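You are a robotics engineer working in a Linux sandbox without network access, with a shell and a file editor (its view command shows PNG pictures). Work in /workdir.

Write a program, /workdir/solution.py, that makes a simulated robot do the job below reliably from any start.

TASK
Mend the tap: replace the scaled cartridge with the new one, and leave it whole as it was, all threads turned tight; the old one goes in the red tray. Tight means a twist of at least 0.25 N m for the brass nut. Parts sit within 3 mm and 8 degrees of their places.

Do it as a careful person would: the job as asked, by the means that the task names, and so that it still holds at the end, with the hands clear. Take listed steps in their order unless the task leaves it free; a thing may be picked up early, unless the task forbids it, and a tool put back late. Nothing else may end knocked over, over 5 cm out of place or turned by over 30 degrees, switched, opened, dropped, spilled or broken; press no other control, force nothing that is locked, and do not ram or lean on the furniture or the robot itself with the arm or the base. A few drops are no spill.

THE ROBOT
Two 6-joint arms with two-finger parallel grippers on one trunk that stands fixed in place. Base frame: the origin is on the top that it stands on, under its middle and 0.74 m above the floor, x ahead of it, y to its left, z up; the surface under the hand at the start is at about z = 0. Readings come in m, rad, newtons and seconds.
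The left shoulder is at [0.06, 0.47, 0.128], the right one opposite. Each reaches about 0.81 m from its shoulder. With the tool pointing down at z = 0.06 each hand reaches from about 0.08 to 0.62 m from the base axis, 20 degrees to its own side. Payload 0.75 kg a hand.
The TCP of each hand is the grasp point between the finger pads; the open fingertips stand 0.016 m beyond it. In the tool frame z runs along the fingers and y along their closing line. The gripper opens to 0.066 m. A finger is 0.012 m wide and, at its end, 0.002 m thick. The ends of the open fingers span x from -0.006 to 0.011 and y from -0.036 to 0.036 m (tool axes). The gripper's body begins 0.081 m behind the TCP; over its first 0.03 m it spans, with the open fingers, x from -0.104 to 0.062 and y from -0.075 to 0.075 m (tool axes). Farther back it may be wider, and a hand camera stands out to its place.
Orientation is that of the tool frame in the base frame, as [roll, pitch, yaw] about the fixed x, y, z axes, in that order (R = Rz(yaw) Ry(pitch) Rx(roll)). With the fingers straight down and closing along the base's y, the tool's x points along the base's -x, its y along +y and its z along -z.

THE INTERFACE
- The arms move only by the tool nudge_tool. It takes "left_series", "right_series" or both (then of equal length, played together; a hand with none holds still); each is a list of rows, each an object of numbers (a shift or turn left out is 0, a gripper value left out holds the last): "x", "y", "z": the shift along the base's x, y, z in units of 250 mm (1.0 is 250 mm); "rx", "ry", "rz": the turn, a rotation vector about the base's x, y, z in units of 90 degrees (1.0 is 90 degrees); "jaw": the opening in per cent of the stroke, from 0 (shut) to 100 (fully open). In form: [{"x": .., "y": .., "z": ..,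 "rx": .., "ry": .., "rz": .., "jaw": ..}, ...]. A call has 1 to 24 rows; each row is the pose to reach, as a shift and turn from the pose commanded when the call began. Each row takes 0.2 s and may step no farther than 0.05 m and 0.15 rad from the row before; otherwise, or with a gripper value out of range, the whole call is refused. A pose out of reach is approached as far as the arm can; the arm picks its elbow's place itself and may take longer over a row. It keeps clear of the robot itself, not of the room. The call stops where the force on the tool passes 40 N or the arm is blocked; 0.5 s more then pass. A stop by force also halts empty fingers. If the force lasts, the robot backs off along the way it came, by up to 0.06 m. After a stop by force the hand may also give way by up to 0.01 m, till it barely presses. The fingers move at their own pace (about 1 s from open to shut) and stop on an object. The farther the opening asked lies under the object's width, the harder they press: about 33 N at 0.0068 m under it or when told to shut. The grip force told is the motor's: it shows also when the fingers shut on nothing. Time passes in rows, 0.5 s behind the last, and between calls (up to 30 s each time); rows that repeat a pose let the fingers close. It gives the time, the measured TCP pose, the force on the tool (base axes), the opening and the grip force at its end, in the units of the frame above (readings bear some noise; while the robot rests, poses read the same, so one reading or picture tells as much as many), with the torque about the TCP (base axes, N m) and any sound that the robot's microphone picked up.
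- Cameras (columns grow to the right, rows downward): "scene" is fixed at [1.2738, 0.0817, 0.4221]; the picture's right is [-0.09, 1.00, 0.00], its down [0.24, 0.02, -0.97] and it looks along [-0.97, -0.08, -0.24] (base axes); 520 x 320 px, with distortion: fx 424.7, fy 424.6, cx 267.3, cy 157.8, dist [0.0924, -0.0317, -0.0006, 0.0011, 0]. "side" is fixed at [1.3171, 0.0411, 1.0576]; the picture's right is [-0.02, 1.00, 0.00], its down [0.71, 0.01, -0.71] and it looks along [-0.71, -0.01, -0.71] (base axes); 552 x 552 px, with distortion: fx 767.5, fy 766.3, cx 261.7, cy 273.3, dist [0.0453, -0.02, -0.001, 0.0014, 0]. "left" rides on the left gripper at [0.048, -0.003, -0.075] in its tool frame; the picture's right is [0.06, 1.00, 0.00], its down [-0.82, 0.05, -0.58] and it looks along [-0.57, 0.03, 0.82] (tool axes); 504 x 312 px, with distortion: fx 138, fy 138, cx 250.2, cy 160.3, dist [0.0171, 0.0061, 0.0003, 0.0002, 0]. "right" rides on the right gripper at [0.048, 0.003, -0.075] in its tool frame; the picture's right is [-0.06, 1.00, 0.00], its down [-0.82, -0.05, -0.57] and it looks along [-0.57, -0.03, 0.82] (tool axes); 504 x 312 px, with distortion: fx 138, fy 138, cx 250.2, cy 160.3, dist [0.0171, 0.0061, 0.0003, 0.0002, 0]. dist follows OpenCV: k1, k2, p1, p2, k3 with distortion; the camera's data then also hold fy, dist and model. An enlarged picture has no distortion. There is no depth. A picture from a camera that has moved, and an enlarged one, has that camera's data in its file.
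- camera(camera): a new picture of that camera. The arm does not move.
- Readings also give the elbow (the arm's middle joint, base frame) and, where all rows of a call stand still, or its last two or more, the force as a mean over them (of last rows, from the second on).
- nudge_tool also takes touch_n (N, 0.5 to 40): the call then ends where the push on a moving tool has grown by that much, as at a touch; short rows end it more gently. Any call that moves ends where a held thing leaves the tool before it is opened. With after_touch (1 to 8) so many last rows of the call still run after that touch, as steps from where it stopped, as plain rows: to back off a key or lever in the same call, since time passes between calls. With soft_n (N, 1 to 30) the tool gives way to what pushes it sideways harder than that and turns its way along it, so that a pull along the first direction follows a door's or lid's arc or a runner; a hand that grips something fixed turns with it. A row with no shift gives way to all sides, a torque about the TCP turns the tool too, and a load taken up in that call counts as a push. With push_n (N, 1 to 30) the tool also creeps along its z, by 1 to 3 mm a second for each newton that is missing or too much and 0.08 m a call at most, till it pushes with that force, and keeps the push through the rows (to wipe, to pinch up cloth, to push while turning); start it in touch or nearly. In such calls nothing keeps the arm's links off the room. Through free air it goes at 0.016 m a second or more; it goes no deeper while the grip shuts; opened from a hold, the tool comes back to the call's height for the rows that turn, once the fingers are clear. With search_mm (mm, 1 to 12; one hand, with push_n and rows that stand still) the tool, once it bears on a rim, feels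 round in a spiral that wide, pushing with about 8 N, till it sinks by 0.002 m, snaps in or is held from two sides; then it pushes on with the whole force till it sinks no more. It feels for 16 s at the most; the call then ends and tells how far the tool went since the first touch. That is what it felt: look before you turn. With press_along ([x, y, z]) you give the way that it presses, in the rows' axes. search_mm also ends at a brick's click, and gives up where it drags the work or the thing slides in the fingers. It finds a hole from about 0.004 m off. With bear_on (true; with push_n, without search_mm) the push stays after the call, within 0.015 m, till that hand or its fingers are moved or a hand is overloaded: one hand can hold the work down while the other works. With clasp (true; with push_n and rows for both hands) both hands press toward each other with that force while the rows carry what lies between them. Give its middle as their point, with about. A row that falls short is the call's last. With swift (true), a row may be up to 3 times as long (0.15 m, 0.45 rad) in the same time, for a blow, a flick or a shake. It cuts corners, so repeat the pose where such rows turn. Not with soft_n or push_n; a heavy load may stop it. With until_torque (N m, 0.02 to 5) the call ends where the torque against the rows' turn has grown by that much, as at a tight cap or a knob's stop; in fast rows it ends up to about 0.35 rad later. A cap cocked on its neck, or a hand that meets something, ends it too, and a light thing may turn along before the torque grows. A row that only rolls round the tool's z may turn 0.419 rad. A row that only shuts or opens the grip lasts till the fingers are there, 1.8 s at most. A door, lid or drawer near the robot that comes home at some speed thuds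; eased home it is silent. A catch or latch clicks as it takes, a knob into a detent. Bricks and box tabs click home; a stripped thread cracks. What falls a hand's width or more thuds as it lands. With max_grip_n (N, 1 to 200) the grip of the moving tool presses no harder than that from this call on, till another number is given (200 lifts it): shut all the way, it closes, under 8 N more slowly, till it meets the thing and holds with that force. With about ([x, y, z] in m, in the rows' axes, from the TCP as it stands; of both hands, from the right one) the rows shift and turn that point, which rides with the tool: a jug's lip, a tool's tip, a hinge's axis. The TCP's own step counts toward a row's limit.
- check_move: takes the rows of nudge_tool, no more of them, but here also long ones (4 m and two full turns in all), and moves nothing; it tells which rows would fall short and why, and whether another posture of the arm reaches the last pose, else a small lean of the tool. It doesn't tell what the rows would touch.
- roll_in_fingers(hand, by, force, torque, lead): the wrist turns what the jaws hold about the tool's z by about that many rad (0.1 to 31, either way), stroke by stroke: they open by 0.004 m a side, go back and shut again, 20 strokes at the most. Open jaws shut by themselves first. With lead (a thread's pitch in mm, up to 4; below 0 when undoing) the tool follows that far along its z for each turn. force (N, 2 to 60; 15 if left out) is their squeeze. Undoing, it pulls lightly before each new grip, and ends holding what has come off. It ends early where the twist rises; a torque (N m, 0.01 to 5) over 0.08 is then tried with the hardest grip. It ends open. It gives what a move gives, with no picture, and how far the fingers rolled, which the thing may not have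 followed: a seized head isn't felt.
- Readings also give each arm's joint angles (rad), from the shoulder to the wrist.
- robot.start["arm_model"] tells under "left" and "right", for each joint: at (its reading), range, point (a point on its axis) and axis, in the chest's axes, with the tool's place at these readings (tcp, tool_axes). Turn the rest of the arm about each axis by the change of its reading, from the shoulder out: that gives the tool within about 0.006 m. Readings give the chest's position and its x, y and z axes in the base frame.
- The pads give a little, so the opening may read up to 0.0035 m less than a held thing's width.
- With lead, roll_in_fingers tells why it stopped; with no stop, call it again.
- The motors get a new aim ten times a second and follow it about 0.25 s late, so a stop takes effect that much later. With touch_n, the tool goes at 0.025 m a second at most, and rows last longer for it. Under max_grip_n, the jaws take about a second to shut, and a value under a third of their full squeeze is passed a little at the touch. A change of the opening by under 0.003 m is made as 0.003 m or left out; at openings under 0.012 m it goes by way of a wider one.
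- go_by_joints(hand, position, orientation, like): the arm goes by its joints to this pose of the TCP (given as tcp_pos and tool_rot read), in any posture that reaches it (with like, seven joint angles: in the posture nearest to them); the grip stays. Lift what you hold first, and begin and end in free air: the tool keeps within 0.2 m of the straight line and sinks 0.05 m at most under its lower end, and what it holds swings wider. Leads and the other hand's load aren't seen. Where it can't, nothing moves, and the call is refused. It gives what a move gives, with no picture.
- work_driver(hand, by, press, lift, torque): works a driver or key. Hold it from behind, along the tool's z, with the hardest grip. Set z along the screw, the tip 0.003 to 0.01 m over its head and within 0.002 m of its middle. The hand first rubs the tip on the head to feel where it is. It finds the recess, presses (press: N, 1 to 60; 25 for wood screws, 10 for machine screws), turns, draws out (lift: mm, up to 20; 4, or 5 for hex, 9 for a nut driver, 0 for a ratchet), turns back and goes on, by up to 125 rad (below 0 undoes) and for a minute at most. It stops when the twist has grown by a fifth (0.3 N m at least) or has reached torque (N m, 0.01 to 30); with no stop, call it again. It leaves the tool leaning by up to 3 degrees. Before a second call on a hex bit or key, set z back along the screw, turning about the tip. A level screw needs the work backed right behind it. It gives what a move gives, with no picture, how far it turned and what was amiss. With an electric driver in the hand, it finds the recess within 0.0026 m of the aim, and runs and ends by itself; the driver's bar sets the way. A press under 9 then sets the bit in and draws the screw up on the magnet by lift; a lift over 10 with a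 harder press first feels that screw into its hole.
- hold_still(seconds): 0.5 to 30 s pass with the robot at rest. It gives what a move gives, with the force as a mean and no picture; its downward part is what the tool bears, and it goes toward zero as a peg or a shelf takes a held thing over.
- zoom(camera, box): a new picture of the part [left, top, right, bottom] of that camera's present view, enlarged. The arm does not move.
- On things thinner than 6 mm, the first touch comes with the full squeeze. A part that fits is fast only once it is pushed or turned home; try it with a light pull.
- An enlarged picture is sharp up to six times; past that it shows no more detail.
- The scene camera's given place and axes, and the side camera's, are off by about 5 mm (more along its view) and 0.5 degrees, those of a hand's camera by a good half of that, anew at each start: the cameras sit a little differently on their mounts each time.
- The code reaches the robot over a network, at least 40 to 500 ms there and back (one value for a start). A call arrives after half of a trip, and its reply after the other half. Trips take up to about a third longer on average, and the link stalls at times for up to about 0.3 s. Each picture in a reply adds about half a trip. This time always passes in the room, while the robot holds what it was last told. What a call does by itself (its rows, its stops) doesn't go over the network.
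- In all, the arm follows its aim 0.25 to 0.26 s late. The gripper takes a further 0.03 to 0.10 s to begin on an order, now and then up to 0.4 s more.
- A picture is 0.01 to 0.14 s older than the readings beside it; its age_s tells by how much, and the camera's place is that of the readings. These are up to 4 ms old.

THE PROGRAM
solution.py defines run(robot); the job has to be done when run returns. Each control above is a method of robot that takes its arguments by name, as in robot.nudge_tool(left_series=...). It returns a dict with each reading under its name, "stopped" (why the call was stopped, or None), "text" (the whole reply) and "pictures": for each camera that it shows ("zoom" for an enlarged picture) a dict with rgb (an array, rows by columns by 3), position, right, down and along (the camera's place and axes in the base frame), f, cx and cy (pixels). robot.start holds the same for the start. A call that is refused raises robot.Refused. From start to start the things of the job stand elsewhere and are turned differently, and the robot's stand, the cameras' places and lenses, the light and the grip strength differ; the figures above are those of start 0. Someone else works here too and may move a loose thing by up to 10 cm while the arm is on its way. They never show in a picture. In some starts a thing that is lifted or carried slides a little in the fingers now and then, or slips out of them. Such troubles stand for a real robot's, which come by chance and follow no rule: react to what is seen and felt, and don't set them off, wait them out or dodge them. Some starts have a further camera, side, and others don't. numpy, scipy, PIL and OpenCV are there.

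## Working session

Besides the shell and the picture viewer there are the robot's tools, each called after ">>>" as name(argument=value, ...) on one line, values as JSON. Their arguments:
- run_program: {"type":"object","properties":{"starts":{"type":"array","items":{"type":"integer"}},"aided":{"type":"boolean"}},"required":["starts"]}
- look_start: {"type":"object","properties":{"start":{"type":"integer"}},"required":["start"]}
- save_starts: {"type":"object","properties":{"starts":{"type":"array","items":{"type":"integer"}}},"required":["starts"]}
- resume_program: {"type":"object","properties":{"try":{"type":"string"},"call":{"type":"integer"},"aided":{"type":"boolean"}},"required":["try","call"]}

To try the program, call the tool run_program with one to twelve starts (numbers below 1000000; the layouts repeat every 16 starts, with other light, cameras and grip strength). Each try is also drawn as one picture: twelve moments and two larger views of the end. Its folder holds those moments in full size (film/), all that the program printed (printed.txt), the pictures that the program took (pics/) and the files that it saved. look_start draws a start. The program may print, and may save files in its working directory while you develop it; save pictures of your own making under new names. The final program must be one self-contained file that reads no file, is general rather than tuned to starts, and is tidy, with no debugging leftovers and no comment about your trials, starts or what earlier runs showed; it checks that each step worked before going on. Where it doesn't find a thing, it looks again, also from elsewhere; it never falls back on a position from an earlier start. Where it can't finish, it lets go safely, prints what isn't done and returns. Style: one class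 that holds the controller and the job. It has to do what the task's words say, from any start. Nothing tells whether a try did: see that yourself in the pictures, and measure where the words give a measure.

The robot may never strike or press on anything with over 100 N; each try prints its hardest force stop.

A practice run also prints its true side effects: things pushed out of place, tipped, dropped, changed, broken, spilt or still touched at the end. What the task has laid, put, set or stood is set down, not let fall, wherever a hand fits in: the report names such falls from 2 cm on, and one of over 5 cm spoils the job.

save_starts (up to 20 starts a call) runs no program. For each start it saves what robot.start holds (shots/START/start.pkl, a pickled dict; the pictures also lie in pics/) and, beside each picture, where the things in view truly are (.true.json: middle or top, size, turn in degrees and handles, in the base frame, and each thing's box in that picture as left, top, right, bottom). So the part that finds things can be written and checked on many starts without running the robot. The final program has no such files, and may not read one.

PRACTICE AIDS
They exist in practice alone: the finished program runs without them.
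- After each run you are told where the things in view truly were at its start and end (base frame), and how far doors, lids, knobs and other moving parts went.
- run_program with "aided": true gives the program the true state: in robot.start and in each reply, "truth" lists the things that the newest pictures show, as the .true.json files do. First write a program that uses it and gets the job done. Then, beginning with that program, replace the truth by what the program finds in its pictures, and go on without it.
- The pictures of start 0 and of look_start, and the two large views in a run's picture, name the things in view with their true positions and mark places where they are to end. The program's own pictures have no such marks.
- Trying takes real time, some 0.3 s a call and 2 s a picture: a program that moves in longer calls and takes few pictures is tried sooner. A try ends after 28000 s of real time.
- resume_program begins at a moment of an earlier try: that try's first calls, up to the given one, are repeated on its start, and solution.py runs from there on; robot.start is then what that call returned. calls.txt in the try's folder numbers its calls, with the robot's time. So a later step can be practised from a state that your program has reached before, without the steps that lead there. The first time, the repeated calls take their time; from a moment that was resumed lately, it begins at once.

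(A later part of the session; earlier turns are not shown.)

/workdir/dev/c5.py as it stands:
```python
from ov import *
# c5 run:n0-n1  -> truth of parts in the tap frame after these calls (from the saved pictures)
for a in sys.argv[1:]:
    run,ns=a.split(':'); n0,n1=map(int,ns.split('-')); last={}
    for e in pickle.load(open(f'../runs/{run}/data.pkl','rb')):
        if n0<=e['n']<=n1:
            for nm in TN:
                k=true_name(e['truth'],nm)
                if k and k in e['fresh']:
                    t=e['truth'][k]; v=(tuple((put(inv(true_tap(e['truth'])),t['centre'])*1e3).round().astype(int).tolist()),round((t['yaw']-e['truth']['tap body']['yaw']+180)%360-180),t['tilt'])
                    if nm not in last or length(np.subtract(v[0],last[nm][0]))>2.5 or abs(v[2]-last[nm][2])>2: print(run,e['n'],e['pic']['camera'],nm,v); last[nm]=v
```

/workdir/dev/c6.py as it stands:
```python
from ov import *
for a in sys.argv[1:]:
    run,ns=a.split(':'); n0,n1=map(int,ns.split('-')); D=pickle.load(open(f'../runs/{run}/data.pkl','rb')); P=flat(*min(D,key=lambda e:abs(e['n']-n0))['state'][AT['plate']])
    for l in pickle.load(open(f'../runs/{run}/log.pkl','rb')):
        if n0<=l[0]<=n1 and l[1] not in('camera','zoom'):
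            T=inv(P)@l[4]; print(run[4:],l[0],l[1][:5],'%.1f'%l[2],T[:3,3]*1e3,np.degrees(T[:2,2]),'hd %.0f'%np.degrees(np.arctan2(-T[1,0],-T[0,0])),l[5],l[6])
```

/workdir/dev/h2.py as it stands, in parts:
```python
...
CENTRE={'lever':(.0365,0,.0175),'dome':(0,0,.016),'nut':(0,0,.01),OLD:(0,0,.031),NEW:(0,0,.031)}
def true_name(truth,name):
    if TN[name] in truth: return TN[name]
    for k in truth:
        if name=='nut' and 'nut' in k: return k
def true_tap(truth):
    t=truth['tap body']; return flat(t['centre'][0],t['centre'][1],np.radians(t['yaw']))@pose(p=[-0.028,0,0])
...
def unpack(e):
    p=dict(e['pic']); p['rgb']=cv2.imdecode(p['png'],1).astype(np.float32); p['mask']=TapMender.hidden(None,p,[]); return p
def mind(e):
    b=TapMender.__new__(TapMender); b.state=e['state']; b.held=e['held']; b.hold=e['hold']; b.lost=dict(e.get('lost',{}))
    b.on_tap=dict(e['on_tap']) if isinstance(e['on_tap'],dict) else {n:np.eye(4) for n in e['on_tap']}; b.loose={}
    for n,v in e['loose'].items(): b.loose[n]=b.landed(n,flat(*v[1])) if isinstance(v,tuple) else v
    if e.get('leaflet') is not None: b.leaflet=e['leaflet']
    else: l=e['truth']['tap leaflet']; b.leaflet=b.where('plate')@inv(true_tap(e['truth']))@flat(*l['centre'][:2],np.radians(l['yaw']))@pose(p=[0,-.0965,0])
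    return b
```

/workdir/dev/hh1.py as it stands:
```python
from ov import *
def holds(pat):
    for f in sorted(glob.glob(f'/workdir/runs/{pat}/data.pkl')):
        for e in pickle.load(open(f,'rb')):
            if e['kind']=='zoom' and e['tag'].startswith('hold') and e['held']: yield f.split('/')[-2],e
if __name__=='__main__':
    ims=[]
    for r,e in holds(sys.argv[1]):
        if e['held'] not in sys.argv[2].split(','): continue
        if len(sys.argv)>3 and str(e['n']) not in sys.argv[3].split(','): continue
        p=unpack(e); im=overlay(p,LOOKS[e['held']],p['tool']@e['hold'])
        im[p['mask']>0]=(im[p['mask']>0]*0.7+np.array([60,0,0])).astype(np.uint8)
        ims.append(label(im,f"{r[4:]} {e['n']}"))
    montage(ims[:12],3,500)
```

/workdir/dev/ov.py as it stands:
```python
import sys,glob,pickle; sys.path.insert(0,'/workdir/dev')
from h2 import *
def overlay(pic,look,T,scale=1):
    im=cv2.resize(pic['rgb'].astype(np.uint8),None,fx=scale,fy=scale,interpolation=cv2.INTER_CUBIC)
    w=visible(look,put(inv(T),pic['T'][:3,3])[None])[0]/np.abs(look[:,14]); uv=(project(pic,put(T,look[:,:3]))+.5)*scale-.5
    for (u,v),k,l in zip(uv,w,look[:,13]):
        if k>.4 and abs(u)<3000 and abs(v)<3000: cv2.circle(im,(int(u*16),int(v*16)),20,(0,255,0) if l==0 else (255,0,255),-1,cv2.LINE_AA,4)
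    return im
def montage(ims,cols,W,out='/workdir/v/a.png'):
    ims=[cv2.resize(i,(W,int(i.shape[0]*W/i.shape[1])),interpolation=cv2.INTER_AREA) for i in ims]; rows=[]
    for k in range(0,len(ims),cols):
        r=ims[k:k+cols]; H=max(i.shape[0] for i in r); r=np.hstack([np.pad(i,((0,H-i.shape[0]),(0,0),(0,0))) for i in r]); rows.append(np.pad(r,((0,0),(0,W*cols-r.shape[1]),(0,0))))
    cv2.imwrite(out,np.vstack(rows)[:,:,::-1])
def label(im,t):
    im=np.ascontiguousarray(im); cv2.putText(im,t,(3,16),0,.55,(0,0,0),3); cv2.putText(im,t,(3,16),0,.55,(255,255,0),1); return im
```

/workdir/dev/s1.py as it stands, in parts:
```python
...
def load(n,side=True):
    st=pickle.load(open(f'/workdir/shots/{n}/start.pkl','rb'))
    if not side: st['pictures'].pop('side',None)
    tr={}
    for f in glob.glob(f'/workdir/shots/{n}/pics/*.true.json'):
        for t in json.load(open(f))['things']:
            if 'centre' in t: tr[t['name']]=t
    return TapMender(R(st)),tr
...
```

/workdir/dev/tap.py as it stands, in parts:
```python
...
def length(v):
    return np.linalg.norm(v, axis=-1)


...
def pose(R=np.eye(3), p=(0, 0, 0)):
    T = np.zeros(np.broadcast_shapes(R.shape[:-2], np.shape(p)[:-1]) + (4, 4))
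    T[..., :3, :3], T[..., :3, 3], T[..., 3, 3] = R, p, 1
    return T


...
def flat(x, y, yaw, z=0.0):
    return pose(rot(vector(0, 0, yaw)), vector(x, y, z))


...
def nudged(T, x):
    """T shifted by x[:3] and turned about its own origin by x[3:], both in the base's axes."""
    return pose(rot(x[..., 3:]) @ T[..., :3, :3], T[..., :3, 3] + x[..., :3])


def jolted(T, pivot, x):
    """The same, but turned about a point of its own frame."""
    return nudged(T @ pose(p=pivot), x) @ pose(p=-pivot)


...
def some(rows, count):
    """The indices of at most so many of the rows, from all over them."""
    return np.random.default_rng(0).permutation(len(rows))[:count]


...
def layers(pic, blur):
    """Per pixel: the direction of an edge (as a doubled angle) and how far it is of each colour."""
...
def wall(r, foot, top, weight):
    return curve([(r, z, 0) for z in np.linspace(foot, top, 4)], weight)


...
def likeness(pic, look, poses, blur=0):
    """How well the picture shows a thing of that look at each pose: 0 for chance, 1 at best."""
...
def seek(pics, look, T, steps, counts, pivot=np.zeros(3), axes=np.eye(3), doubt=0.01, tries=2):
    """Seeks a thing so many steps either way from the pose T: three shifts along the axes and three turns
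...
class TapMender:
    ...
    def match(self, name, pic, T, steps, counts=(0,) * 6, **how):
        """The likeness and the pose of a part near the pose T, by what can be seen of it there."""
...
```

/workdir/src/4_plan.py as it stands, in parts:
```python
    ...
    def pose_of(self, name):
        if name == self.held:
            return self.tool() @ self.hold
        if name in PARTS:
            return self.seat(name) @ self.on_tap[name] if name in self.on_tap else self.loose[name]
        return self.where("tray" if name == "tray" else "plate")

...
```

```bash
cd /workdir/dev && export OMP_NUM_THREADS=1 OPENBLAS_NUM_THREADS=1 && python3 c6.py 031_start23:33-42 031_start23:51-58; python3 c5.py 031_start23:30-75 | grep new; sed -n '/^\[60 /,/^\[110 /p' ../runs/031_start23/full.txt | cut -c1-180 | head -24; echo; sed -n '/put_on lever/,/^\[391/p' ../runs/031_start1/full.txt | cut -c1-180; python3 c6.py 031_start1:412-425
```

```text
start23 35 nudge 79.9 [162.5 -66.4  93. ] [-10.4 -37.7] hd -105 0.0237 [-1.2, -2.5, -0.1]
start23 36 nudge 81.7 [156.4 -88.1  66.8] [-12.4 -36.9] hd -108 0.0241 [-1.0, -0.3, -0.8]
start23 37 nudge 83.2 [156.1 -88.2  65.7] [-12.4 -37. ] hd -108 0.0241 [-0.8, -1.6, 0.2]
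start23 38 nudge 84.7 [155.7 -89.5  66.1] [-12.2 -37.1] hd -108 0.0241 [1.2, 2.0, 0.0]
start23 39 nudge 85.8 [155.2 -88.7  65.6] [-12.3 -36.9] hd -108 0.0226 [-1.2, -1.0, -1.0]
start23 40 nudge 87.1 [155.6 -88.5  65.6] [-12.2 -36.9] hd -108 0.0237 [-0.4, -1.6, -0.9]
start23 41 nudge 88.8 [162.1 -70.   83.7] [-12.3 -36.7] hd -109 0.0237 [0.1, 1.0, -1.0]
start23 42 nudge 91.7 [166.6 -52.7 105.7] [-12.3 -37. ] hd -108 0.0659 [-1.0, -1.9, -0.9]
start23 51 nudge 100.2 [167.4 -59.   91.8] [-10.8 -30.6] hd -110 0.0244 [0.6, 3.5, 0.6]
start23 52 nudge 102.1 [160.  -74.   64.3] [-12.7 -29.6] hd -113 0.0244 [1.6, 4.2, 0.7]
start23 53 nudge 103.5 [160.1 -73.   66.4] [-12.7 -29.5] hd -113 0.0244 [-1.3, -1.3, 0.4]
start23 54 nudge 105.0 [161.4 -74.5  67.1] [-12.6 -29.7] hd -113 0.0244 [-0.5, -1.1, -0.8]
start23 55 nudge 106.2 [161.2 -74.2  67.2] [-12.6 -29.7] hd -113 0.0 [-1.2, -0.8, 0.0]
start23 56 nudge 107.3 [161.7 -74.4  67. ] [-12.5 -29.7] hd -113 0.0241 [1.7, 3.6, 0.5]
start23 57 nudge 109.0 [166.5 -60.6  86.3] [-12.4 -29.7] hd -113 0.0241 [-1.3, -2.5, -0.9]
start23 58 nudge 112.6 [175.8 -39.2 104.6] [-15.2 -35.8] hd -113 0.0659 [0.6, 1.7, 0.8]
031_start23 30 right new cartridge ((156, -93, 39), -19, 0)
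031_start23 43 right new cartridge ((160, -77, 39), -21, 0)
031_start23 59 right new cartridge ((198, -184, 18), 144, 90)
[60 113s] locate new cartridge 0.11
the new cartridge isn't where it was; trying again
[60 113s] search new cartridge [159 -78  34]
[73 134s] examine new cartridge 0.77 spot [ 201 -180   20] tilt 89/90 err [1.  1.4 0.2]
[78 158s] reg  [6.1 5.1 3.5] [(72, 109), (25, 62), (47, 59)]
[80 162s] reg  [-2.2 -2.1 -2.4] [(74, 92), (12, 54), (35, 33)]
[87 176s] locate new cartridge 0.70 [ 201 -182   20] tilt 94/90 err [-0.3  1.7  1.2]
[90 178s] locate new cartridge 0.66 [ 201 -182   20] tilt 95/90 err [-0.1  1.8  1.3]
[94 185s] closed on new cartridge l [ 202.4 -181.4   25.1] tilt [17.7 27.2] hd -126 F [0.9, 0.4, 0.1] Mz 0.0 w 0.0337
[96 186s] hold new cartridge 0.79 d [-2.8  4.8] -7.5 tilt 87/90 err [-1.4  2.9  0.6]
[100 199s] reg  [-4.7  1.9  2.7] [(32, 32), (0, 0), (0, 0)]
[101 199s] hold new cartridge 0.74 d [0.3 0.3] -1.2 tilt 2/2 err [1.6 1.8 1.7] yaw 7
[102 202s] let go new cartridge tilt 1 l [242.   77.   37.6] tilt [-0.1 45.2] hd 90 F [1.2, 2.0, 8.8] Mz -0.09 w 0.0337
[105 207s] ===== take_off lever
[112 224s] seen lever 0.77 rise -0.1 tilt 0/0 err [ 1.1  0.1 -0.7] yaw -0
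[119 234s] closed on lever r [ -1.    2.  142.1] tilt [ 5.8 -5.5] hd 137 F [-0.6, -2.7, 0.1] Mz 0.65 w 0.0451
[120 236s] TEXT nudge_tool ['heard: pop']
[121 236s] hold lever 0.83 d [-4.3  0.5] -5.9 tilt 6/0 err [-0.3 -3.6 -3.6] yaw 3
[123 242s] STOP nudge_tool stopped in row 5 (right hand): the held thing left the tool; the commanded pose is now the
the lever slipped out of the fingers; trying again
[124 244s] search lever [ 76  47 171]
[141 272s] examine lever 0.61 spot [75 -1 90] tilt 70/69 err [ 0.9  2.8 11.9]
[145 289s] locate lever 0.72 [50 24 85] tilt 71/69 err [-1.  -0.9  4.4]
[148 291s] locate lever 0.73 [50 24 83] tilt 71/69 err [-0.6 -0.1  2.5]

[347 670s] ===== put_on lever
[351 679s] locate lever 0.62 [124  95  28] tilt 0/26 err [ 1.1 -1.3 11.4] yaw 2
the lever is to be taken another way; trying again
[354 683s] locate lever 0.60 [125  92  28] tilt 0/26 err [ 3.8 -1.4 11.5] yaw 9
[357 686s] locate lever 0.61 [125  92  25] tilt 0/26 err [ 4.4 -2.6  8.9] yaw 14
[362 696s] closed on lever r [123.5  79.8  29.8] tilt [  7.3 -15.2] hd -64 F [-0.3, 0.7, 0.6] Mz 0.04 w 0.0458
[364 697s] hold lever 0.52 d [-10.    7.8] -13.4 tilt 13/26 err [ 7.   5.9 -2.7] yaw 11
[368 707s] hold lever 0.61 d [ 2.5 -3.5] -3.5 tilt 3/28 err [ 4.  -5.5 -3.6] yaw 6
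[373 713s] hold lever 0.66 d [ 0.6 -1.2] -1.0 tilt 1/28 err [ 3.4 -4.5 -2.9] yaw 5
[383 737s] lowered lever high 5.0 calls 8 r [  3.7   3.1 150.3] tilt [0.5 0. ] hd -145 F [6.1, 7.3, 7.1] Mz 0.01 w 0.045
[387 743s] hold lever 0.62 d [-1.4 -3.4] -5.9 tilt 5/30 err [ 4.1 -3.8 -2.8]
the lever has swung in the fingers; trying again
[390 753s] reg BAD [ 0.6 -1.3  0.5] [(29, 48), (0, 41), (0, 0)]
[391 753s] hold lever 0.59 d [-3.3  2.9] -1.7 tilt 2/30 err [ 5.4  3.7 -7.8]
start1 413 nudge 786.9 [126.1  69.2  39.9] [-0.9  9.8] hd -85 0.0473 [1.3, 3.0, 0.2]
start1 416 nudge 792.5 [131.5  76.5  73. ] [-11.2   4.7] hd -36 0.0473 [3.2, 5.3, -0.2]
start1 417 nudge 796.7 [138.7  78.   35. ] [-18.7  -1.6] hd 7 0.0473 [0.8, 3.0, -0.5]
start1 420 nudge 802.3 [183.7  76.8  51.6] [-13.2   3.5] hd -31 0.0473 [-1.0, -4.8, -0.3]
start1 421 nudge 805.6 [207.3  78.7  34.5] [-9.5  6.8] hd -53 0.0473 [-1.4, -4.0, -2.1]
start1 424 nudge 808.1 [207.8  73.   51.6] [-10.6   8.9] hd -52 0.0473 [0.8, 1.1, -0.9]
start1 425 nudge 809.7 [209.1  71.5  59.3] [-10.4   8. ] hd -52 0.0473 [-1.0, -1.4, -2.0]
```

```bash
cd /workdir && grep -H "hold lever" runs/031_*/full.txt | grep -v start9 | cut -c10-130
```

```text
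start1/full.txt:[40 91s] hold lever 0.52 d [-10.5   5.8] -24.1 tilt 24/0 err [3.3 6.3 6.3] yaw -7
start1/full.txt:[44 101s] hold lever 0.43 d [-3.2  0.4] -4.2 tilt 4/24 err [-10.2  10.9   2. ] yaw -15
start1/full.txt:[364 697s] hold lever 0.52 d [-10.    7.8] -13.4 tilt 13/26 err [ 7.   5.9 -2.7] yaw 11
start1/full.txt:[368 707s] hold lever 0.61 d [ 2.5 -3.5] -3.5 tilt 3/28 err [ 4.  -5.5 -3.6] yaw 6
start1/full.txt:[373 713s] hold lever 0.66 d [ 0.6 -1.2] -1.0 tilt 1/28 err [ 3.4 -4.5 -2.9] yaw 5
start1/full.txt:[387 743s] hold lever 0.62 d [-1.4 -3.4] -5.9 tilt 5/30 err [ 4.1 -3.8 -2.8]
start1/full.txt:[391 753s] hold lever 0.59 d [-3.3  2.9] -1.7 tilt 2/30 err [ 5.4  3.7 -7.8]
start1/full.txt:[410 781s] hold lever 0.68 d [-5.7 -0. ] -17.7 tilt 18/26 err [ 0.6 -0.7  0.3] yaw 4
start1/full.txt:[412 781s] hold lever 0.73 d [0.  0.2] -0.5 tilt 18/26 err [ 0.1 -1.  -0.1] yaw 4
start1/full.txt:[415 787s] hold lever 0.79 d [-0.8 -4.8] -9.4 tilt 9/17 err [-0.6 -0.  -1.4] yaw -1
start1/full.txt:[419 797s] hold lever 0.77 d [-1.4 -2.9] -9.6 tilt 10/17 err [-6.2  2.3 -5.1] yaw -3
start1/full.txt:[423 806s] hold lever 0.75 d [-2.2  2.2] 0.0 tilt 18/20 err [-2.5  4.3 -9.6] yaw -3
start1/full.txt:[445 842s] hold lever 0.68 d [-0.   1.6] -0.7 tilt 1/0 err [-0.8 -0.1 -1.2] yaw 1
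start1/full.txt:[476 905s] hold lever 0.42 d [-0.3  1.8] 0.9 tilt 26/26 err [-3.2 -1.4 -3.4] yaw -0
start1/full.txt:[480 915s] hold lever 0.53 d [-0.1 -0.8] 0.1 tilt 1/1 err [-0.6  1.6 -1.9] yaw 0
start1/full.txt:[485 921s] hold lever 0.50 d [-0.4  0.8] 0.4 tilt 1/1 err [-1.1  2.  -3.9] yaw 0
start10/full.txt:[42 97s] hold lever 0.84 d [-1.8  0. ] -5.4 tilt 6/1 err [-0.3 -1.9 -3.7] yaw 2
start10/full.txt:[48 117s] hold lever 0.83 d [-2.7 -0.7] -10.2 tilt 11/5 err [-3.9  1.8 -8.6] yaw 3
start10/full.txt:[51 120s] hold lever 0.82 d [-1.4  1.3] -0.5 tilt 1/16 err [ -1.8   1.6 -10.4] yaw 3
start10/full.txt:[422 759s] hold lever 0.52 d [-1.2  2.2] -0.1 tilt 0/1 err [ 2.7  0.9 -2.6] yaw 0
start10/full.txt:[427 771s] hold lever 0.56 d [0.3 0.2] 2.3 tilt 2/4 err [-1.2  1.  -1. ] yaw 2
start10/full.txt:[432 776s] hold lever 0.60 d [ 0.1 -0.3] 0.3 tilt 1/2 err [-1.9  1.5 -1.1] yaw 2
start11/full.txt:[76 148s] hold lever 0.79 d [-4.3  0.5] -7.3 tilt 7/0 err [-1.2 -2.8 -5.2] yaw 2
start11/full.txt:[80 156s] hold lever 0.76 d [0.  0.4] -0.6 tilt 1/7 err [-0.3 -1.5 -5.9] yaw 1
start11/full.txt:[405 673s] hold lever 0.35 d [0. 0.] 0.0 tilt 0/1 err [-0.9 -0.3 -0.8] yaw -1
start11/full.txt:[409 681s] hold lever 0.34 d [0. 0.] 0.0 tilt 0/0 err [ 0.6  0.6 -1.7] yaw -2
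start11/full.txt:[413 684s] hold lever 0.34 d [0. 0.] 0.0 tilt 0/1 err [ 0.9  1.7 -2.1] yaw -2
start12/full.txt:[63 128s] hold lever 0.52 d [-9.5  5.6] -23.8 tilt 24/0 err [2.1 3.4 5.5] yaw -4
start12/full.txt:[68 143s] hold lever 0.51 d [-2.2  0.9] -1.2 tilt 1/24 err [-0.7 -9.8  2.3] yaw -12
start12/full.txt:[414 733s] hold lever 0.74 d [-5.5  2.4] -8.3 tilt 8/0 err [ 4.8 -2.6  0.6] yaw -1
start12/full.txt:[419 748s] hold lever 0.77 d [ 2.  -1.3] 4.2 tilt 4/8 err [-1.4  0.5 -1.4] yaw 1
start12/full.txt:[422 750s] hold lever 0.81 d [0.  0.1] 0.3 tilt 0/4 err [-1.5  1.1 -0.5] yaw 1
start15/full.txt:[77 149s] hold lever 0.83 d [-2.9 -1.3] -6.2 tilt 6/1 err [-0.1 -1.4 -4.1] yaw 1
start15/full.txt:[82 162s] hold lever 0.80 d [-3.7 -1.5] -10.6 tilt 10/6 err [  5.3  -0.  -10. ] yaw 4
start15/full.txt:[85 166s] hold lever 0.82 d [0.1 2.4] 1.5 tilt 1/17 err [  3.5  -0.9 -11.6] yaw 3
start15/full.txt:[372 602s] hold lever 0.66 d [-5.4  7.7] 3.4 tilt 4/0 err [  3.8  -2.  -10.3] yaw 2
start15/full.txt:[378 618s] hold lever 0.69 d [ 3.  -5.4] -4.4 tilt 5/4 err [-0.8  0.4 -1.7] yaw 1
start15/full.txt:[383 622s] hold lever 0.72 d [ 4.3 -0.8] 6.9 tilt 7/1 err [ 0.6 -0.5 -3.3] yaw 1
start15/full.txt:[398 648s] hold lever 0.80 d [-6.6  3.1] -5.3 tilt 5/0 err [-1.9  1.5 -1.5] yaw 1
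start15/full.txt:[403 653s] hold lever 0.82 d [ 1.5 -0.5] 2.0 tilt 2/5 err [-1.5  0.7 -2.3] yaw 1
start23/full.txt:[121 236s] hold lever 0.83 d [-4.3  0.5] -5.9 tilt 6/0 err [-0.3 -3.6 -3.6] yaw 3
start23/full.txt:[153 299s] hold lever 0.39 d [0. 0.] 0.0 tilt 70/68 err [-0.1 -0.2  3.2]
start23/full.txt:[158 312s] hold lever 0.39 d [0. 0.] 0.0 tilt 1/1 err [-0.6 -0.3  1.1] yaw -3
start23/full.txt:[583 1027s] hold lever 0.39 d [0. 0.] 0.0 tilt 0/1 err [-1.2 -1.   0.2] yaw 1
start23/full.txt:[587 1035s] hold lever 0.33 d [0. 0.] 0.0 tilt 1/1 err [-0.3  0.1 -1.1] yaw 1
start23/full.txt:[592 1041s] hold lever 0.33 d [0. 0.] 0.0 tilt 0/0 err [-0.1 -0.5 -0.3] yaw 1
start8/full.txt:[73 141s] hold lever 0.86 d [-3.5  1.3] -6.8 tilt 7/1 err [-0.9 -1.9 -4.7] yaw 2
start8/full.txt:[78 154s] hold lever 0.80 d [-2.8  0.3] -10.4 tilt 10/7 err [  4.3  -1.  -10.5] yaw 5
start8/full.txt:[81 158s] hold lever 0.86 d [2.6 0.2] 3.5 tilt 3/17 err [  0.7  -3.1 -10.1] yaw 3
start8/full.txt:[467 810s] hold lever 0.69 d [-4.4  6.6] -1.5 tilt 2/0 err [ 1.9 -3.  -6.1] yaw -1
start8/full.txt:[473 827s] hold lever 0.72 d [ 1.3 -3.6] -0.2 tilt 0/1 err [-2.   0.7 -2.4] yaw -1
start8/full.txt:[476 828s] hold lever 0.74 d [0.1 0.1] 0.1 tilt 0/1 err [-1.7  0.9 -2.5] yaw 0
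```

```bash
cd /workdir/dev && export OMP_NUM_THREADS=1 OPENBLAS_NUM_THREADS=1 && cat > hh2.py <<'E'
from hh1 import *
ims=[]
want=[a.split(':') for a in sys.argv[1:]]
for run,n in want:
  for r,e in holds(run):
    if e['n']==int(n):
        p=unpack(e); im=overlay(p,LOOKS[e['held']],p['tool']@e['hold'],3)
        ims.append(label(im[:700,400:1150],f"{r[4:]} {e['n']}")); print(p['f'],p['rgb'].shape)
montage(ims,2,750)
E
python3 hh2.py 031_start10:42 031_start8:73 031_start12:414 031_start23:121
```

```text
[142.3 142.3] (313, 504, 3)
[142.3 142.3] (313, 504, 3)
[142.3 142.3] (313, 504, 3)
[142.3 142.3] (313, 504, 3)
```

View /workdir/v/a.png

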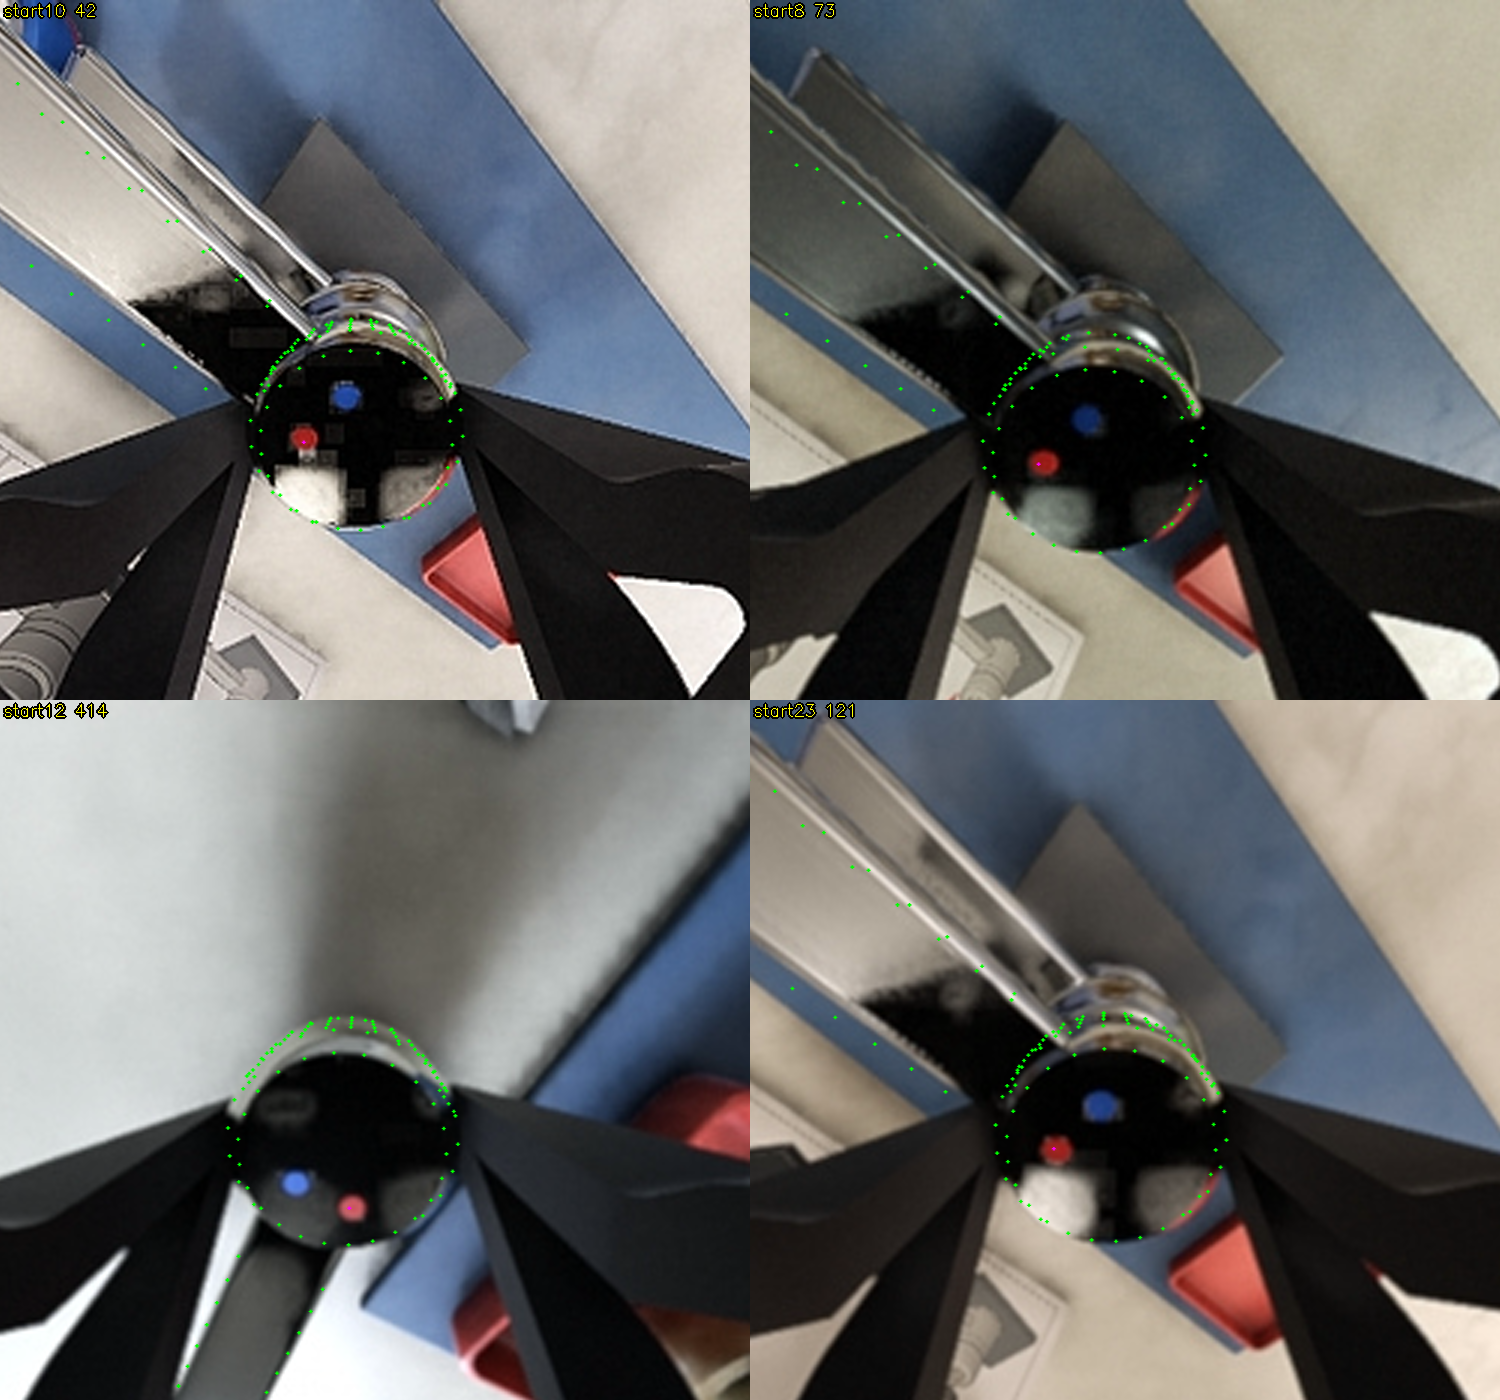

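```bash
cd /workdir/dev && export OMP_NUM_THREADS=1 OPENBLAS_NUM_THREADS=1 && cat > hh3.py <<'E'
# collect upright lever pictures with true pose
from ov import *
out=[]
for f in sorted(glob.glob('/workdir/runs/0[23]*/data.pkl')):
    r=f.split('/')[-2]
    try: D=pickle.load(open(f,'rb'))
    except Exception as x: continue
    for e in D:
        t=e['truth'].get('tap lever')
        if not t or 'tap lever' not in e['fresh'] or 'tap body' not in e['truth'] or t['tilt']>1 or 'T' not in e['pic']: continue
        if e['pic']['camera'] not in('left','right'): continue
        F=flat(*e['state'][AT['plate']])@inv(true_tap(e['truth']))
        T=F@pose(flat(0,0,np.radians(t['yaw']))[:3,:3],t['centre'])@pose(p=-np.array(CENTRE['lever']))
        d=length(T[:3,3]-e['pic']['T'][:3,3])
        if e['kind']=='zoom' and d<.2 and 'lever' in e['tag']: out.append(dict(run=r,e=e,T=T))
from collections import Counter
print(Counter((o['e']['tag'],o['run'][:3]) for o in out))
pickle.dump(out,open('lever.pkl','wb'))
E
python3 hh3.py
```

```text
Counter({('hold lever', '031'): 30, ('locate lever', '031'): 25, ('hold lever', '029'): 22, ('hold lever', '028'): 19, ('seat lever', '029'): 18, ('examine lever', '029'): 9, ('hold lever', '027'): 8, ('examine lever', '028'): 8, ('hold lever', '030'): 8, ('drop lever', '030'): 8, ('examine lever', '027'): 4})
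```

```bash
cd /workdir/dev && export OMP_NUM_THREADS=1 OPENBLAS_NUM_THREADS=1 && cat > hh4.py <<'E'
from ov import *
from scipy.optimize import minimize
L=pickle.load(open('lever.pkl','rb'))
L=[o for o in L if o['e']['tag'] in('hold lever','locate lever','seat lever')]
for o in L: o['p']=unpack(o['e']); layers(o['p'],0); layers(o['p'],1)
hub=np.vstack([rim(0.0197, 0.025, 0.9, (0.6, 1.57)), rim(0.0228, 0.0205, 0.4, (0, 0.6)), wall(0.023, 0.002, 0.018, 0.4),rim(0.0227, 0.0005, 0.9, (0, -1.57))])
def look(x):
    z,sl,w,t,r1,z1,r2,z2,r3,z3=x
    return np.vstack([rim(r1,z1,0.9,(0.6,1.57)),rim(r2,z2,0.4,(0,0.6)),wall(0.023,0.002,0.018,0.4),rim(r3,z3,0.9,(0,-1.57)),
      bar(pose(rot([0,-sl,0]),[0.059,0,z]),[0.036,w,t],0.5,10)])
x0=np.array([.0265,.14,.0099,.003,.0197,.025,.0228,.0205,.0227,.0005]); sc=np.array([.001,.02,.0005,.0005,.0005,.0007,.0005,.0007,.0005,.0007])
def refit(x):
    for o in L:
        s,T=seek([o['p']],look(x),o['T'],[.001,.001,.001,0,0,.012],[1,1,1,0,0,1],pivot=np.array([0,0,.015]),doubt=.02,tries=1)[0]; o['F']=T; o['s']=s
    d=np.array([gap(o['T'],o['F']) for o in L]); print('mean',np.mean([o['s'] for o in L]).round(3),d.mean(0)*1e3,d.std(0)*1e3,flush=True)
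rng=np.random.default_rng(0); J=rng.normal(size=(40,6))*[.0005,.0005,.0005,0,0,.006]; J[0]=0
def score(x):
    lk=look(x); return np.mean([likeness(o['p'],lk,jolted(o['F'],np.array([0,0,.015]),J),0).max() for o in L])
x=x0.copy()
for it in range(3):
    refit(x)
    for k in range(len(x)):
        c=[(score(x+sc*np.eye(len(x))[k]*a),a) for a in(-2,-1,-.5,0,.5,1,2)]
        x=x+sc*np.eye(len(x))[k]*max(c)[1]; print(k,np.round([v[0]*100 for v in c],1),x[k].round(4),flush=True)
E
timeout 550 python3 hh4.py
```

```text
mean 0.528 [-0.3 -0.1 -0.2  0.   0.   2. ] [1.1 0.9 0.7 0.  0.  7.4]
0 [55.  55.  55.  55.1 54.8 54.6 53.9] 0.0265
1 [54.7 54.9 55.  55.1 55.  55.  54.9] 0.14
2 [55.  54.8 54.9 55.1 54.7 54.3 52.9] 0.0099
3 [55.1 55.1 55.1 55.1 54.9 54.7 54.4] 0.002
4 [43.4 48.2 52.  55.1 54.9 53.7 49.5] 0.0197
5 [50.9 53.3 54.1 55.1 54.6 54.4 52.6] 0.025
6 [54.4 54.3 54.7 55.1 55.1 54.8 53.5] 0.0228
7 [55.1 55.1 55.1 55.1 54.9 54.8 54.3] 0.0198
8 [53.8 54.7 55.1 55.1 54.4 53.6 53. ] 0.0227
9 [54.4 54.8 54.9 55.1 55.1 55.1 55. ] 0.0005
mean 0.534 [-0.3 -0.1 -0.2  0.   0.   0.7] [1.1 0.9 0.7 0.  0.  8.3]
0 [55.6 55.6 55.6 55.7 55.4 55.2 54.7] 0.0265
1 [55.3 55.4 55.5 55.7 55.6 55.6 55.5] 0.14
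2 [55.3 55.3 55.5 55.7 55.4 55.  53.9] 0.0099
3 [55.7 55.6 55.6 55.7 55.5 55.4 55.1] 0.001
4 [43.9 48.4 52.4 55.7 55.4 54.2 49.8] 0.0197
5 [51.4 53.7 54.6 55.7 55.1 54.8 52.9] 0.025
6 [54.6 54.8 55.2 55.7 55.6 55.4 54.2] 0.0228
7 [55.4 55.6 55.6 55.7 55.5 55.4 55.1] 0.0198
8 [54.2 55.1 55.5 55.7 55.  54.1 53.4] 0.0227
9 [54.9 55.3 55.5 55.7 55.6 55.6 55.5] 0.0005
mean 0.536 [-0.3 -0.1 -0.1  0.   0.  -0.1] [1.1 0.8 0.7 0.  0.  7.6]
0 [55.5 55.6 55.6 55.8 55.5 55.4 55.1] 0.0265
1 [55.3 55.5 55.7 55.8 55.7 55.7 55.6] 0.14
2 [55.5 55.5 55.6 55.8 55.6 55.4 54.6] 0.0099
3 [64.7 55.6 55.7 55.8 55.7 55.5 55.3] 0.0
4 [48.1 54.6 60.2 64.7 64.1 62.2 55.5] 0.0197
5 [58.6 61.9 63.1 64.7 63.7 63.2 60.6] 0.025
6 [63.1 63.5 64.1 64.7 64.6 64.3 62.6] 0.0228
7 [64.3 64.5 64.6 64.7 64.4 64.2 63.9] 0.0198
8 [62.5 64.  64.5 64.7 63.7 62.5 61.6] 0.0227
9 [63.6 64.2 64.4 64.7 64.6 64.6 64.5] 0.0005
```

```bash
cd /workdir/dev && export OMP_NUM_THREADS=1 OPENBLAS_NUM_THREADS=1 && cat > hh5.py <<'E'
from ov import *
ims=[]
for r in ['031_start10','031_start8']:
    D=pickle.load(open(f'../runs/{r}/data.pkl','rb'))
    e=[e for e in D if e['tag']=='seat lever'][0]; p=unpack(e); T=mind(e).pose_of('lever')
    ims.append(overlay(p,LOOKS['lever'],T,2))
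    k=[i for i,x in enumerate(D) if x is e][0]
    e=D[k+1]; p=unpack(e); t=e['truth']['tap lever']; print(t, e['truth']['tap body']['yaw'], e['tag'], e['kind'])
    im=overlay(p,LOOKS['lever'],mind(e).pose_of('lever'),3); ims.append(im[:640,250:1290])
montage(ims,2,780)
E
python3 hh5.py
```

```text
{'name': 'tap lever', 'centre': [0.427, -0.066, 0.14], 'size': [0.118, 0.046, 0.035], 'yaw': 135.0, 'tilt': 0, 'foot_top_z': [0.122, 0.157]} 135.0 seat lever wide
{'name': 'tap lever', 'centre': [0.427, -0.066, 0.14], 'size': [0.118, 0.046, 0.035], 'yaw': 135.0, 'tilt': 0, 'foot_top_z': [0.122, 0.157]} 135.0 seat lever wide
```

View /workdir/v/a.png

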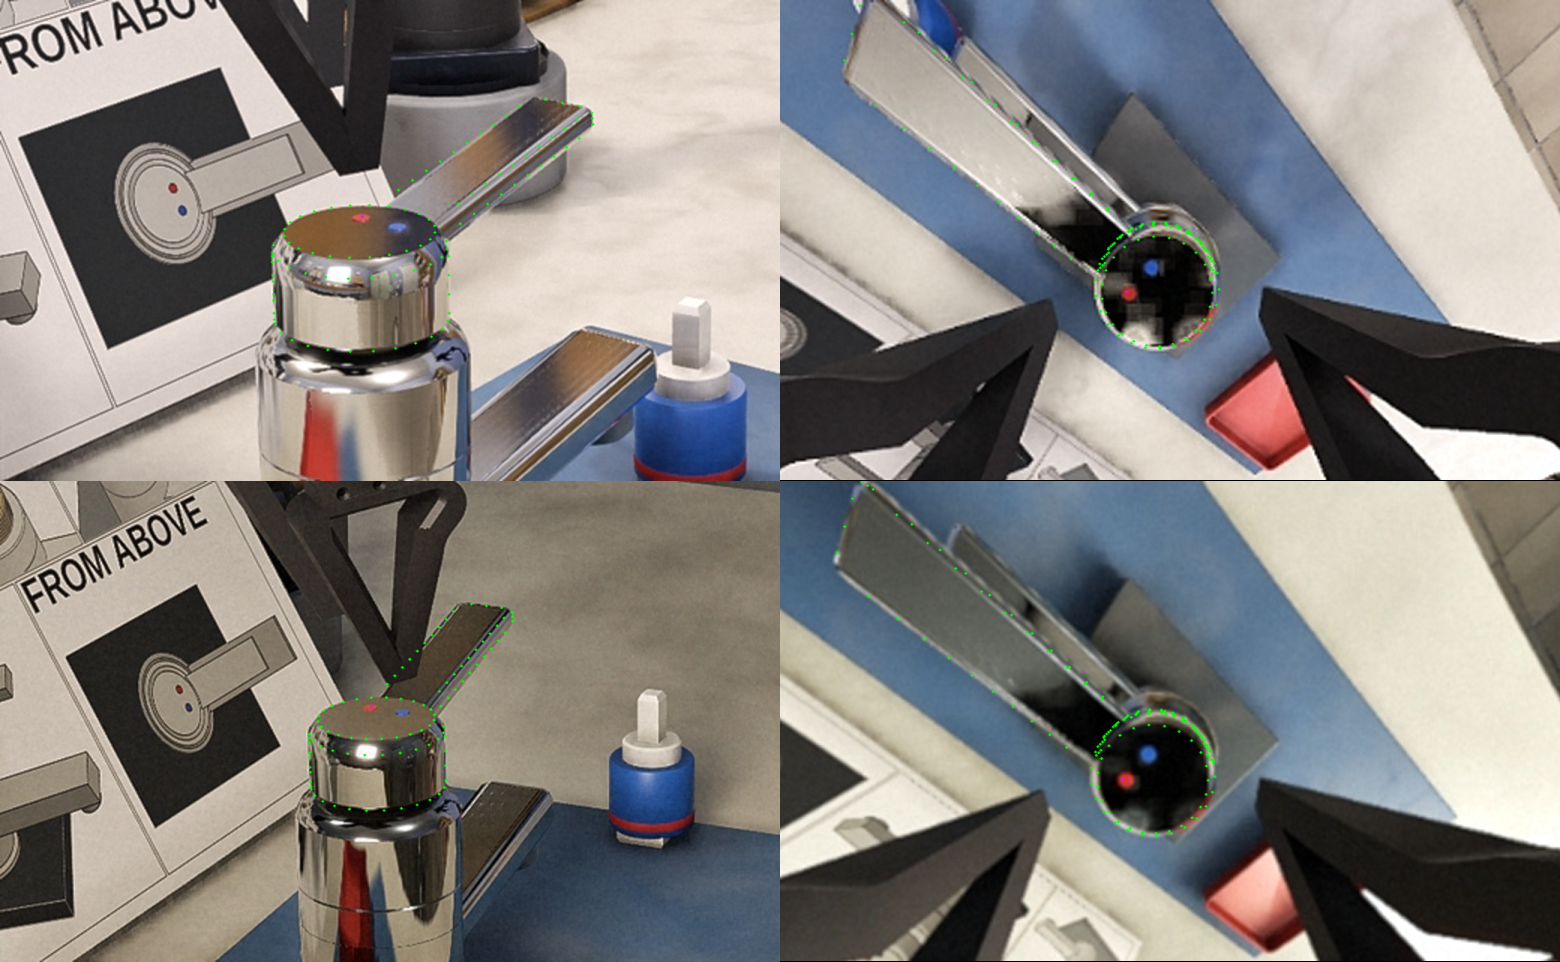

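```bash
cd /workdir/dev && export OMP_NUM_THREADS=1 OPENBLAS_NUM_THREADS=1 && cat > hh6.py <<'E'
# collect upright held parts with true pose
from ov import *
from collections import Counter
out=[]
for f in sorted(glob.glob('/workdir/runs/0[23]*/data.pkl')):
    r=f.split('/')[-2]
    if int(r[:3])<27: continue
    for e in pickle.load(open(f,'rb')):
        if e['kind']!='zoom' or not e['tag'].startswith('hold') or not e['held'] or 'T' not in e['pic']: continue
        nm={'old':OLD,'new':NEW}.get(e['held'],e['held']); k=true_name(e['truth'],nm)
        if k not in e['fresh']: continue
        t=e['truth'][k]
        if t['tilt']>1: continue
        F=flat(*e['state'][AT['plate']])@inv(true_tap(e['truth']))
        T=F@pose(flat(0,0,np.radians(t['yaw']))[:3,:3],t['centre'])@pose(p=-np.array(CENTRE[nm]))
        out.append(dict(run=r,e=e,T=T,name=nm))
print(Counter((o['name'],o['run'][:3],int(o['e']['pic']['f'][0])//100) for o in out))
pickle.dump(out,open('holds.pkl','wb'))
E
python3 hh6.py
cat > hh7.py <<'E'
from ov import *
H=pickle.load(open('holds.pkl','rb'))
def prep(o):
    e=o['e']; p=unpack(e); b=mind(e); b.held=o['name']; b.loose={k:v for k,v in b.loose.items() if k in PARTS}; b.on_tap={k:v for k,v in b.on_tap.items() if k in PARTS and k!=o['name']}
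    T=inv(p['tool'])@o['T']; ax=put(T,PARTS[o['name']].grips[0][0]); 
    if abs(ax[1])<.004: T[1,3]-=ax[1]
    return b,p,T
def run(fn,names,cases,N=40):
    for nm in names:
        S=[o for o in H if o['name']==nm]; S=[S[i] for i in some(S,N)]
        for label_,dz,pitch in cases:
            rng=np.random.default_rng(1); R=[]; t0=time.time()
            for o in S:
                b,p,T=prep(o); x=rng.normal(size=6)*[.0008,0,.0008,0,.012,.04*(nm=='lever')]; x[2]-=dz*rng.uniform(.5,1); x[4]+=pitch*rng.choice([-1,1])*rng.uniform(.6,1)
                b.hold=nudged(pose(p=-PAD*UP)@T,x*[1,1,1,0,0,0]); b.hold=pose(p=PAD*UP)@pose(rot(x[3:]))@b.hold
                s=fn(b,p); d=gap(T,b.hold); tilt=np.degrees(np.arccos(np.clip(T[:3,2]@b.hold[:3,2],-1,1)))
                R.append((s,length(d[:3])*1e3,tilt,p['f'][0],o['run'],o['e']['n']))
            A=np.array([r[:4] for r in R])
            print(f"{nm:14s}{label_:8s} score {np.percentile(A[:,0],[0,10,50]).round(2).tolist()} pos50/90/max {np.percentile(A[:,1],[50,90,100])} tilt {np.percentile(A[:,2],[50,90,100])} bad {((A[:,1]>4)|(A[:,2]>5)).sum()}/{len(A)} {(time.time()-t0)/len(A):.2f}s",[f"{r[4][:3]}_{r[4][9:]}:{r[5]}/{r[0]:.2f}" for r in R if r[1]>4 or r[2]>5][:4],flush=True)
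CASES=[('still',0,0),('slide',.008,0),('swing',0,.45)]
def present(b,pic):
    score, T = b.match(b.held, pic, pic["tool"] @ b.hold, [0.002, 0.0004, 0.002, 0, 0.06, 0.02 * (b.held == "lever")],
                              [3, 0, 4, 0, 10, 0], pivot=put(inv(b.hold), PAD * UP), axes=pic["tool"][:3, :3])
    if score > 0.4: b.hold = inv(pic["tool"]) @ T
    return score
if __name__=='__main__': run(present,PARTS,CASES,30)
E
timeout 560 python3 hh7.py
```

```text
Counter({('dome', '031', 4): 34, ('lever', '031', 1): 30, ('new cartridge', '031', 5): 24, ('nut', '029', 5): 22, ('nut', '031', 5): 21, ('lever', '029', 4): 17, ('lever', '028', 4): 16, ('dome', '028', 4): 15, ('nut', '028', 4): 14, ('dome', '029', 4): 13, ('new cartridge', '028', 5): 10, ('new cartridge', '029', 5): 10, ('nut', '031', 6): 9, ('new cartridge', '031', 6): 9, ('nut', '029', 4): 8, ('nut', '027', 4): 7, ('new cartridge', '029', 6): 7, ('dome', '031', 5): 7, ('old cartridge', '031', 4): 7, ('new cartridge', '031', 4): 7, ('lever', '027', 4): 6, ('nut', '028', 5): 6, ('new cartridge', '029', 4): 6, ('old cartridge', '029', 5): 6, ('nut', '031', 4): 6, ('dome', '027', 5): 5, ('dome', '027', 4): 5, ('lever', '030', 4): 5, ('old cartridge', '031', 5): 5, ('old cartridge', '028', 6): 4, ('lever', '029', 5): 4, ('dome', '029', 5): 4, ('dome', '030', 5): 4, ('new cartridge', '027', 5): 3, ('old cartridge', '028', 5): 3, ('lever', '028', 5): 3, ('old cartridge', '029', 6): 3, ('nut', '030', 4): 3, ('old cartridge', '030', 5): 3, ('new cartridge', '030', 4): 3, ('lever', '030', 5): 3, ('old cartridge', '031', 6): 3, ('lever', '027', 5): 2, ('old cartridge', '027', 6): 2, ('nut', '027', 5): 2, ('dome', '028', 5): 2, ('old cartridge', '028', 4): 2, ('new cartridge', '028', 4): 2, ('old cartridge', '029', 4): 2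, ('dome', '030', 4): 2, ('nut', '030', 5): 2, ('new cartridge', '030', 5): 2, ('old cartridge', '027', 5): 1, ('new cartridge', '027', 6): 1, ('new cartridge', '028', 6): 1, ('lever', '029', 3): 1, ('new cartridge', '030', 6): 1, ('old cartridge', '030', 6): 1, ('new cartridge', '031', 3): 1})
lever         still    score [0.35, 0.51, 0.69] pos50/90/max [ 1.2  9.1 16.4] tilt [ 1.5 11.3 27.1] bad 10/30 0.14s ['031_15:398/0.78', '031_23:121/0.82', '031_8:476/0.72', '031_15:372/0.66']
lever         slide    score [0.33, 0.49, 0.66] pos50/90/max [ 1.7  8.3 13.9] tilt [ 1.4 16.6 25.7] bad 9/30 0.14s ['031_15:398/0.78', '031_11:405/0.33', '031_23:121/0.81', '029_17:32/0.62']
lever         swing    score [0.34, 0.48, 0.62] pos50/90/max [ 3.6 11.  15.1] tilt [ 3.4 20.6 27.8] bad 16/30 0.15s ['031_15:398/0.78', '031_11:405/0.34', '028_3:277/0.56', '031_23:121/0.81']
dome          still    score [0.71, 0.75, 0.82] pos50/90/max [1.5 2.2 2.4] tilt [0.5 1.1 3.2] bad 0/30 0.16s []
dome          slide    score [0.68, 0.73, 0.8] pos50/90/max [ 1.5  2.4 10.3] tilt [ 0.6  1.3 12.9] bad 1/30 0.16s ['028_6:253/0.68']
dome          swing    score [0.69, 0.72, 0.78] pos50/90/max [1.6 2.3 2.5] tilt [0.6 1.3 2.6] bad 0/30 0.15s []
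nut           still    score [0.79, 0.83, 0.88] pos50/90/max [1.3 2.4 3.4] tilt [0.3 0.6 0.9] bad 0/30 0.16s []
nut           slide    score [0.77, 0.81, 0.86] pos50/90/max [1.4 2.4 3.8] tilt [0.2 0.6 0.9] bad 0/30 0.17s []
nut           swing    score [0.75, 0.79, 0.84] pos50/90/max [1.4 2.5 3.7] tilt [0.2 0.6 0.9] bad 0/30 0.17s []
old cartridge still    score [0.45, 0.5, 0.55] pos50/90/max [ 1.4  7.7 11.7] tilt [ 1.1  9.7 15.9] bad 5/30 0.21s ['027_5:120/0.53', '027_5:116/0.52', '028_6:118/0.60', '028_6:122/0.57']
old cartridge slide    score [0.43, 0.49, 0.53] pos50/90/max [ 2.1  4.1 11.2] tilt [ 1.5 10.5 16.9] bad 6/30 0.20s ['031_1:171/0.57', '031_1:167/0.52', '027_5:120/0.51', '027_5:116/0.54']
old cartridge swing    score [0.36, 0.39, 0.51] pos50/90/max [ 3.6 17.  21.3] tilt [ 2.1 18.6 23.4] bad 14/30 0.19s ['031_12:166/0.46', '030_45:245/0.37', '031_1:167/0.45', '027_5:120/0.54']
new cartridge still    score [0.51, 0.52, 0.6] pos50/90/max [ 1.6  3.8 10.4] tilt [0.7 4.6 8.9] bad 4/30 0.19s ['030_42:42/0.51', '030_34:38/0.61', '029_13:37/0.55', '031_8:293/0.57']
new cartridge slide    score [0.48, 0.51, 0.59] pos50/90/max [ 1.9  3.6 12.7] tilt [ 1.2  6.1 11. ] bad 6/30 0.19s ['030_42:42/0.50', '030_34:38/0.60', '029_4:166/0.53', '028_1:141/0.51']
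new cartridge swing    score [0.38, 0.47, 0.54] pos50/90/max [ 1.9  7.1 18.6] tilt [ 2.  5. 21.] bad 10/30 0.18s ['030_42:42/0.50', '031_12:222/0.55', '028_2:38/0.57', '028_14:160/0.45']
```

```bash
cd /workdir/dev && export OMP_NUM_THREADS=1 OPENBLAS_NUM_THREADS=1 && cat > hh8.py <<'E'
from hh7 import *
def view(fn,keys):
    ims=[]
    for k in keys:
        o=[o for o in H if f"{o['run'][:3]}_{o['run'][9:]}:{o['e']['n']}"==k][0]
        b,p,T=prep(o); b.hold=T; s0=b.match(b.held,p,p['tool']@T,[.0007,.0004,.0007,0,.005,0],axes=p['tool'][:3,:3])[0]; s=fn(b,p)
        im=overlay(p,LOOKS[o['name']],p['tool']@b.hold); im[p['mask']>0]=(im[p['mask']>0]*0.7+np.array([60,0,0])).astype(np.uint8)
        d=gap(T,b.hold); ims.append(label(im,f"{k} {s:.2f} (true {s0:.2f}) {d[[0,2]]*1e3} {np.degrees(d[4]):.0f}"))
    montage(ims,3,504)
if __name__=='__main__': view(present,sys.argv[1:])
E
python3 hh8.py 027_5:120 028_6:118 031_1:171 031_12:166 030_45:245 030_42:42 030_34:38 029_13:37 031_8:293
```

```text
(no output)
```

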